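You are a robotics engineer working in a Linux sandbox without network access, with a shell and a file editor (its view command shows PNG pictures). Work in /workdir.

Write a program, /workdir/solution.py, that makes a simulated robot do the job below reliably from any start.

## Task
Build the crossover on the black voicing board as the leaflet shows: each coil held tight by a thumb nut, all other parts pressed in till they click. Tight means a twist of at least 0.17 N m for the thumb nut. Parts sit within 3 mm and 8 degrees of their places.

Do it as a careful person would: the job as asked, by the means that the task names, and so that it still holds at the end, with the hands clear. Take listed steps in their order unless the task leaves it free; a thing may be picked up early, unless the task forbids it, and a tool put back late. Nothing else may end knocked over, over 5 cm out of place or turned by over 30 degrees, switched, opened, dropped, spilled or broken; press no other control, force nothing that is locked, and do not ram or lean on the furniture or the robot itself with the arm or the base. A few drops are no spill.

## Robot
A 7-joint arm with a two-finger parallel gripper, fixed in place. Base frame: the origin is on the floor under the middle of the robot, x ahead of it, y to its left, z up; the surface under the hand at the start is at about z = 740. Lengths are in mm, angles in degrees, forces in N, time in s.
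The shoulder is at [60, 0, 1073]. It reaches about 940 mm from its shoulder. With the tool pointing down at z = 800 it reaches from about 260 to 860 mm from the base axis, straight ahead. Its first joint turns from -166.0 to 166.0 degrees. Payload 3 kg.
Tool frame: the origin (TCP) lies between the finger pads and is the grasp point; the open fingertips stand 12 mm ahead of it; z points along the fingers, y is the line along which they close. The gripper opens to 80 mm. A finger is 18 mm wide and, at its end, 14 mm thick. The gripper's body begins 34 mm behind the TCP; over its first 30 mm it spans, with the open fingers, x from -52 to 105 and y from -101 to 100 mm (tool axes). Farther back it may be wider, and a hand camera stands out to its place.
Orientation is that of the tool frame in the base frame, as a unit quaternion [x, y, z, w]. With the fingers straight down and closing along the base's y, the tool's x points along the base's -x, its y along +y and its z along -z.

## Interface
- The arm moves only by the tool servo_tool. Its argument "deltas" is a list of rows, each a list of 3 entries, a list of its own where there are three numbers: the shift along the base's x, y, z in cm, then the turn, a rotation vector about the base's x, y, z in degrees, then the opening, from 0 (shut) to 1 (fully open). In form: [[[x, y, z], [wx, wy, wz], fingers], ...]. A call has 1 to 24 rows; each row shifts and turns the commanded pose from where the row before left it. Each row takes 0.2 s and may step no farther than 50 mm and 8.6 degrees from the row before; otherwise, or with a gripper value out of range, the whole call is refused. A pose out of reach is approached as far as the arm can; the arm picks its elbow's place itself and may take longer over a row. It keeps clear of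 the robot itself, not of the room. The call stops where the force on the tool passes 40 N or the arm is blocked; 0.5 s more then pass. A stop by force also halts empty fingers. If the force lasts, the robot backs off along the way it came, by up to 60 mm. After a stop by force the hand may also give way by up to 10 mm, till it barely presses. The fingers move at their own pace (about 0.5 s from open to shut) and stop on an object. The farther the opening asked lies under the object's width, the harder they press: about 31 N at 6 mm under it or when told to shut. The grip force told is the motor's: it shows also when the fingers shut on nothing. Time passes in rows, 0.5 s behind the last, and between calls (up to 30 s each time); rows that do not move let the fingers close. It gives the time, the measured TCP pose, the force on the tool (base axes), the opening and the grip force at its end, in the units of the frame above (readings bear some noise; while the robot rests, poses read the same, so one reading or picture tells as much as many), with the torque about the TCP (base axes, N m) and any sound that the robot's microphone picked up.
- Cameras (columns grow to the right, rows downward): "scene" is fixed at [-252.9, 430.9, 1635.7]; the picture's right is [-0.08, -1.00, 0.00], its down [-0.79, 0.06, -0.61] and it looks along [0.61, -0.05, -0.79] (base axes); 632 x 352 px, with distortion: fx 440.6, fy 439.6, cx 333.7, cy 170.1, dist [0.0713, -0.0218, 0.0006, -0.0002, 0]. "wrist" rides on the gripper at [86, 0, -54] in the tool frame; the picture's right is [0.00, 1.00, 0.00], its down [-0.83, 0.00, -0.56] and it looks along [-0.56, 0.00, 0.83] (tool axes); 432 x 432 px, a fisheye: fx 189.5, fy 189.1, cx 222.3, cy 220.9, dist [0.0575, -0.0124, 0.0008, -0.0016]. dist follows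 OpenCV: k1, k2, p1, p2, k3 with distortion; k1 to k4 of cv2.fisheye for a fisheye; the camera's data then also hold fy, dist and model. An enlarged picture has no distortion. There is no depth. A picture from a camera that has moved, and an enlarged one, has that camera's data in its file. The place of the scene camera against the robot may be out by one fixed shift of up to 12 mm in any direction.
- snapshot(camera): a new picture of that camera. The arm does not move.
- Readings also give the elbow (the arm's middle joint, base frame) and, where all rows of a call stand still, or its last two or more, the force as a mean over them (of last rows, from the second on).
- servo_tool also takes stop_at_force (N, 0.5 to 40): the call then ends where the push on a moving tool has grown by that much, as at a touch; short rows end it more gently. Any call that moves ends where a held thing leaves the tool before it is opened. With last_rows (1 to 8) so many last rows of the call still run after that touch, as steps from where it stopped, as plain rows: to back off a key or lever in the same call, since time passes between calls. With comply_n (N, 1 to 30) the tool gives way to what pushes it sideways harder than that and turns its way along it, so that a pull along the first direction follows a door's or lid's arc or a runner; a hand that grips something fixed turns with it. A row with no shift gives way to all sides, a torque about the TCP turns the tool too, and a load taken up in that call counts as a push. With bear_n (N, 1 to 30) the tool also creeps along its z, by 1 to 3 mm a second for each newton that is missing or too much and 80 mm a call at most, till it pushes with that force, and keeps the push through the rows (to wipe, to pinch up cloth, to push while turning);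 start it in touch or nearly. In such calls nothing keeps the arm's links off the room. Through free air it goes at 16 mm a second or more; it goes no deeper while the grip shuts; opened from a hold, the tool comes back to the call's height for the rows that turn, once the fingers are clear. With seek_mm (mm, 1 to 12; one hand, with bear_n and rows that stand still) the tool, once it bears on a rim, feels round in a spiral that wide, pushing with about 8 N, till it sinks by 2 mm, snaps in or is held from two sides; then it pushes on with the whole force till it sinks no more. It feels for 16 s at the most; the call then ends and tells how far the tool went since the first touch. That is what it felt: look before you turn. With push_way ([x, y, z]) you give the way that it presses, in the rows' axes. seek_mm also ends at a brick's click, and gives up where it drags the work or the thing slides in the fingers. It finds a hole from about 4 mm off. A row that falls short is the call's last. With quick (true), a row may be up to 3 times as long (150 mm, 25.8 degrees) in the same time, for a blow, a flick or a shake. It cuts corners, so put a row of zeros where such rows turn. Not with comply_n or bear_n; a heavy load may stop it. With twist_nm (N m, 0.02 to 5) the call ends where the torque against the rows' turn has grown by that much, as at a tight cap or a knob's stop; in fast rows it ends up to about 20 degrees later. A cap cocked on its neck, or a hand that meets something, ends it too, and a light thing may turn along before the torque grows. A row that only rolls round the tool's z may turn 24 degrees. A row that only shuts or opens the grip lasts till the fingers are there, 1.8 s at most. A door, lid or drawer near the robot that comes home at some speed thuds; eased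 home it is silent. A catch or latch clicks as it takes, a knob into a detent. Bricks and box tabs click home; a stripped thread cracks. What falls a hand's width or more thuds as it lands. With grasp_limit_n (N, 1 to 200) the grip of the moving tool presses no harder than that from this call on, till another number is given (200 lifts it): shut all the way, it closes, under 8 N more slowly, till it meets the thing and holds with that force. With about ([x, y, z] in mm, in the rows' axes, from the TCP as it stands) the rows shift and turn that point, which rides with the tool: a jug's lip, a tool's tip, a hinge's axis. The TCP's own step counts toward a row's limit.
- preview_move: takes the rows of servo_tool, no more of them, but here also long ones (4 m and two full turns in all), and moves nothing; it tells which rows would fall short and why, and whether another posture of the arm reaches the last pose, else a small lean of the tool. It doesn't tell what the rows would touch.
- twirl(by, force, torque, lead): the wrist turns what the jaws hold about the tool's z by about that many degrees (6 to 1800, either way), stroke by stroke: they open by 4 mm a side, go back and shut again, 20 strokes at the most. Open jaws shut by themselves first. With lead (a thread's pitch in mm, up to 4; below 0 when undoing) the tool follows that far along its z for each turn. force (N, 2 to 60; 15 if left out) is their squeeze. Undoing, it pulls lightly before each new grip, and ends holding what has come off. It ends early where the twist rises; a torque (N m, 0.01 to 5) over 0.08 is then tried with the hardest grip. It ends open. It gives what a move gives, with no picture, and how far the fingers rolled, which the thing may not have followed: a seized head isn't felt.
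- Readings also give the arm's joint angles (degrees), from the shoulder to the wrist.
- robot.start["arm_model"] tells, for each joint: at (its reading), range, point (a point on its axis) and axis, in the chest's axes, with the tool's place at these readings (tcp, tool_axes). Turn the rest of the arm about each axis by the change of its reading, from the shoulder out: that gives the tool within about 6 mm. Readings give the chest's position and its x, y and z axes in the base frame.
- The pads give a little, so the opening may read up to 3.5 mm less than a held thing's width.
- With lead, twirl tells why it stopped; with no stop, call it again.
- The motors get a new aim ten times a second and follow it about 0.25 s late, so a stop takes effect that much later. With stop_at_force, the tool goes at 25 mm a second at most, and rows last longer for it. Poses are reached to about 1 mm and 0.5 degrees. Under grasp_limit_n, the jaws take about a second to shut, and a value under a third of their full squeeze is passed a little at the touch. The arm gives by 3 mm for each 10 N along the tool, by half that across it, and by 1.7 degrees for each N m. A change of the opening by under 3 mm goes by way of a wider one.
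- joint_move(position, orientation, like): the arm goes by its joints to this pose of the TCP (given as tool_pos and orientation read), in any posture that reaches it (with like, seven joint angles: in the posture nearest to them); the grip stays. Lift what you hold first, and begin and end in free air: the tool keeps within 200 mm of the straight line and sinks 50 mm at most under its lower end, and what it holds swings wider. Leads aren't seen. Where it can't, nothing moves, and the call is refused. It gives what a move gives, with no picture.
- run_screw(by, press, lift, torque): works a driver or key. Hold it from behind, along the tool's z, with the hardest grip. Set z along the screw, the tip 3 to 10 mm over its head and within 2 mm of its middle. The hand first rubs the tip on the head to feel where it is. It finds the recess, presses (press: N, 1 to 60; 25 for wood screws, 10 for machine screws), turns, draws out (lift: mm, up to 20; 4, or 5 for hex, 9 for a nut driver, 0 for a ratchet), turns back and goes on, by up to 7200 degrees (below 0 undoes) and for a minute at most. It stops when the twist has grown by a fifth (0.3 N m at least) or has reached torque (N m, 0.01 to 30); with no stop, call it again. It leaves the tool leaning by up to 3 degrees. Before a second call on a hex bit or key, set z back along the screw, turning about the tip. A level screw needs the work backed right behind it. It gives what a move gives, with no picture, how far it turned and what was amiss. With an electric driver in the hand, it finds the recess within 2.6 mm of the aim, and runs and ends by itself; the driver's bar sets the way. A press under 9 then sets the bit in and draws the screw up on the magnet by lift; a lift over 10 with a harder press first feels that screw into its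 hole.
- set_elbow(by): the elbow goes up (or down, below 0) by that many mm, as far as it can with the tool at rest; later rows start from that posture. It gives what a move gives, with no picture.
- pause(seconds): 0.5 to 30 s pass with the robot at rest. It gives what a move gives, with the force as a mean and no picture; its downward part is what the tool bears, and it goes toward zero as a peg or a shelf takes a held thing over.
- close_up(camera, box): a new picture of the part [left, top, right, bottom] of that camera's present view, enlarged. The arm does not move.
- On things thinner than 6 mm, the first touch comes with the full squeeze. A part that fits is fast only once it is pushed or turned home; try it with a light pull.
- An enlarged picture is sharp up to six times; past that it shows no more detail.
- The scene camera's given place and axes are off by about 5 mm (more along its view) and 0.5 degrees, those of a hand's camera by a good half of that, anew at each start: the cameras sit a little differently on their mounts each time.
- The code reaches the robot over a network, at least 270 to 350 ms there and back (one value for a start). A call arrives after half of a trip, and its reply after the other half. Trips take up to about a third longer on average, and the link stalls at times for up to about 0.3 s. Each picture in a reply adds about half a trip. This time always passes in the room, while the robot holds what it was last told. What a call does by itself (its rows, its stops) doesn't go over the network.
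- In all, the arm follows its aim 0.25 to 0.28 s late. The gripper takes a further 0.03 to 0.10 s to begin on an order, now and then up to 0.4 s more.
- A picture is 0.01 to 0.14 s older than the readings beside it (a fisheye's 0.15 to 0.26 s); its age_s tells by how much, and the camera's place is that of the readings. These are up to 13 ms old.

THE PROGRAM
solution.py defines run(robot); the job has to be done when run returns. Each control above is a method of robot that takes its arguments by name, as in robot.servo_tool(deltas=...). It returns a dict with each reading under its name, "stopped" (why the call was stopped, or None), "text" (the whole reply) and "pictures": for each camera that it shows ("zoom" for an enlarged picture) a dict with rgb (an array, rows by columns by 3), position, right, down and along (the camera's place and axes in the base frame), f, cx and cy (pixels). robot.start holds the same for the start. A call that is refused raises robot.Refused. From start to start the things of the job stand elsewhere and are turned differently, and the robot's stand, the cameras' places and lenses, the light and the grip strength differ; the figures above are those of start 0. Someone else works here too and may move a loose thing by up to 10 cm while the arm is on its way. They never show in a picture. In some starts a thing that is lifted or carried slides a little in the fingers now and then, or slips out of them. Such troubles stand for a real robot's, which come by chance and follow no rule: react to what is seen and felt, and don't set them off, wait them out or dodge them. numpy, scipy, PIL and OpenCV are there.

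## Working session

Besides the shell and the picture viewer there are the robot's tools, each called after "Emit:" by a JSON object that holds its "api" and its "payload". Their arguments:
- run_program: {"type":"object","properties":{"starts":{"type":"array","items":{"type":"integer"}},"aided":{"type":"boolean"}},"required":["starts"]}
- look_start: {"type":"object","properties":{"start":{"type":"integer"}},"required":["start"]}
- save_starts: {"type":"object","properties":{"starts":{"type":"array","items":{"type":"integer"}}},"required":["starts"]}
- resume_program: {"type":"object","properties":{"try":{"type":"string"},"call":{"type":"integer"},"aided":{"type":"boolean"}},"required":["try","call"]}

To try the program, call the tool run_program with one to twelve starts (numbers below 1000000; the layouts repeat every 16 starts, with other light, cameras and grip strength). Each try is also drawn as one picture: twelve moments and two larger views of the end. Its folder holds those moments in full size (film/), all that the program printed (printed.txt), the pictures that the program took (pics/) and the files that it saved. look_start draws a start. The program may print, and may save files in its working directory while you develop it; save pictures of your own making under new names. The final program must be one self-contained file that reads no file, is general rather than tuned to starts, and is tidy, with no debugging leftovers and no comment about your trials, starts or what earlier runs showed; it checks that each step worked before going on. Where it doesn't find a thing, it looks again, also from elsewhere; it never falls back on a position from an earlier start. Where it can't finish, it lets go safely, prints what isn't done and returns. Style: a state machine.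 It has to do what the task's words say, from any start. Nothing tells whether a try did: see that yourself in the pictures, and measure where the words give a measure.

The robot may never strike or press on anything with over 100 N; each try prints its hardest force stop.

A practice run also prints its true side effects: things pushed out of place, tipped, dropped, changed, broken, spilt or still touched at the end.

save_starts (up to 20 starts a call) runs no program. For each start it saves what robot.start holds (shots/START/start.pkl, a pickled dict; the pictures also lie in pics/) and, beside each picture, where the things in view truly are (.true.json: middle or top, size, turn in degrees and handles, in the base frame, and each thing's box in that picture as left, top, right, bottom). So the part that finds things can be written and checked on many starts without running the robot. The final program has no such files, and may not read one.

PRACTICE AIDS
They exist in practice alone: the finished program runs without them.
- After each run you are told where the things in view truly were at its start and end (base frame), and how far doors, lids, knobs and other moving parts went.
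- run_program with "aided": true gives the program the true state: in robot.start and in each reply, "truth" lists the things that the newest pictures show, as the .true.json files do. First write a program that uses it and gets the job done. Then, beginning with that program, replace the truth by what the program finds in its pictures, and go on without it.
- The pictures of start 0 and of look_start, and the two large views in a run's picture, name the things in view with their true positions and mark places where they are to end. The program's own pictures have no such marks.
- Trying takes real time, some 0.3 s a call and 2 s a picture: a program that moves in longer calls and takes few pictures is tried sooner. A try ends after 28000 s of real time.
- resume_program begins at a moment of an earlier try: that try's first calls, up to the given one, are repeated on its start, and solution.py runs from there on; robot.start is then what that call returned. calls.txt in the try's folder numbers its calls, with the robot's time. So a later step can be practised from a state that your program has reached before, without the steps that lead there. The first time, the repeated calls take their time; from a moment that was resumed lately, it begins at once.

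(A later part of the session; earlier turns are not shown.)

View /workdir/tmp/nutcheck.png

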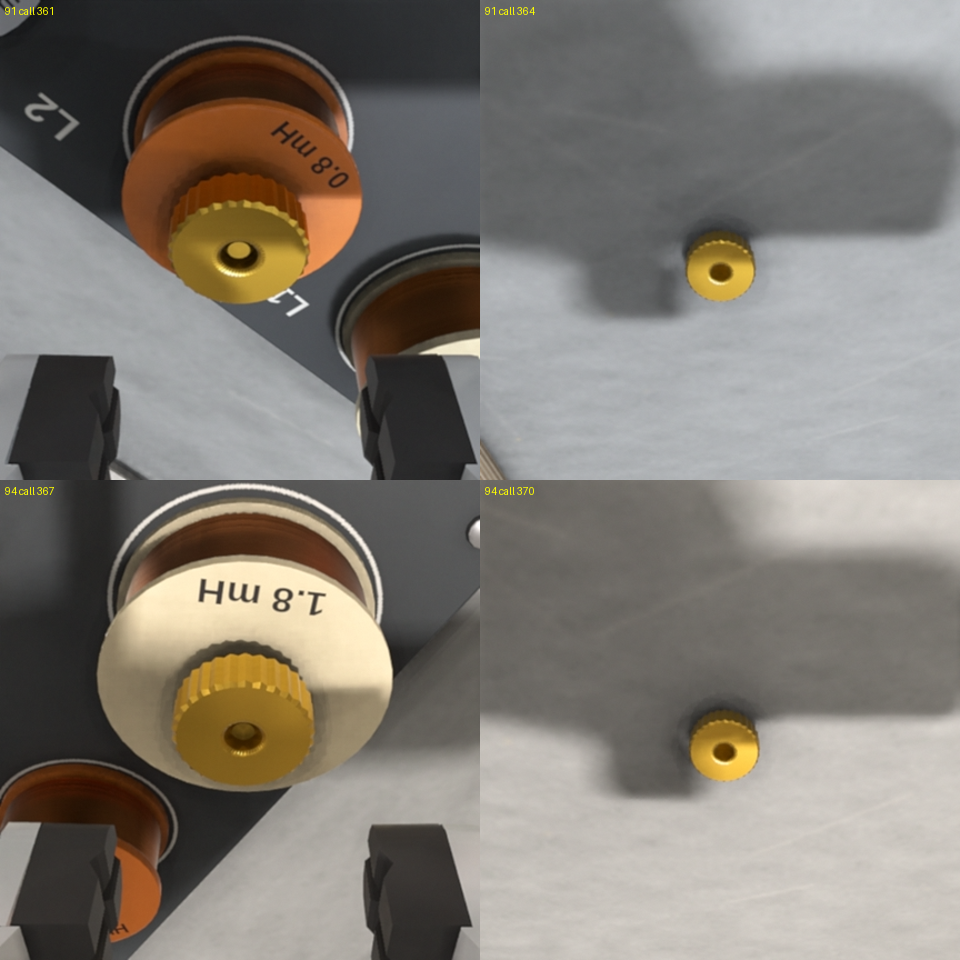

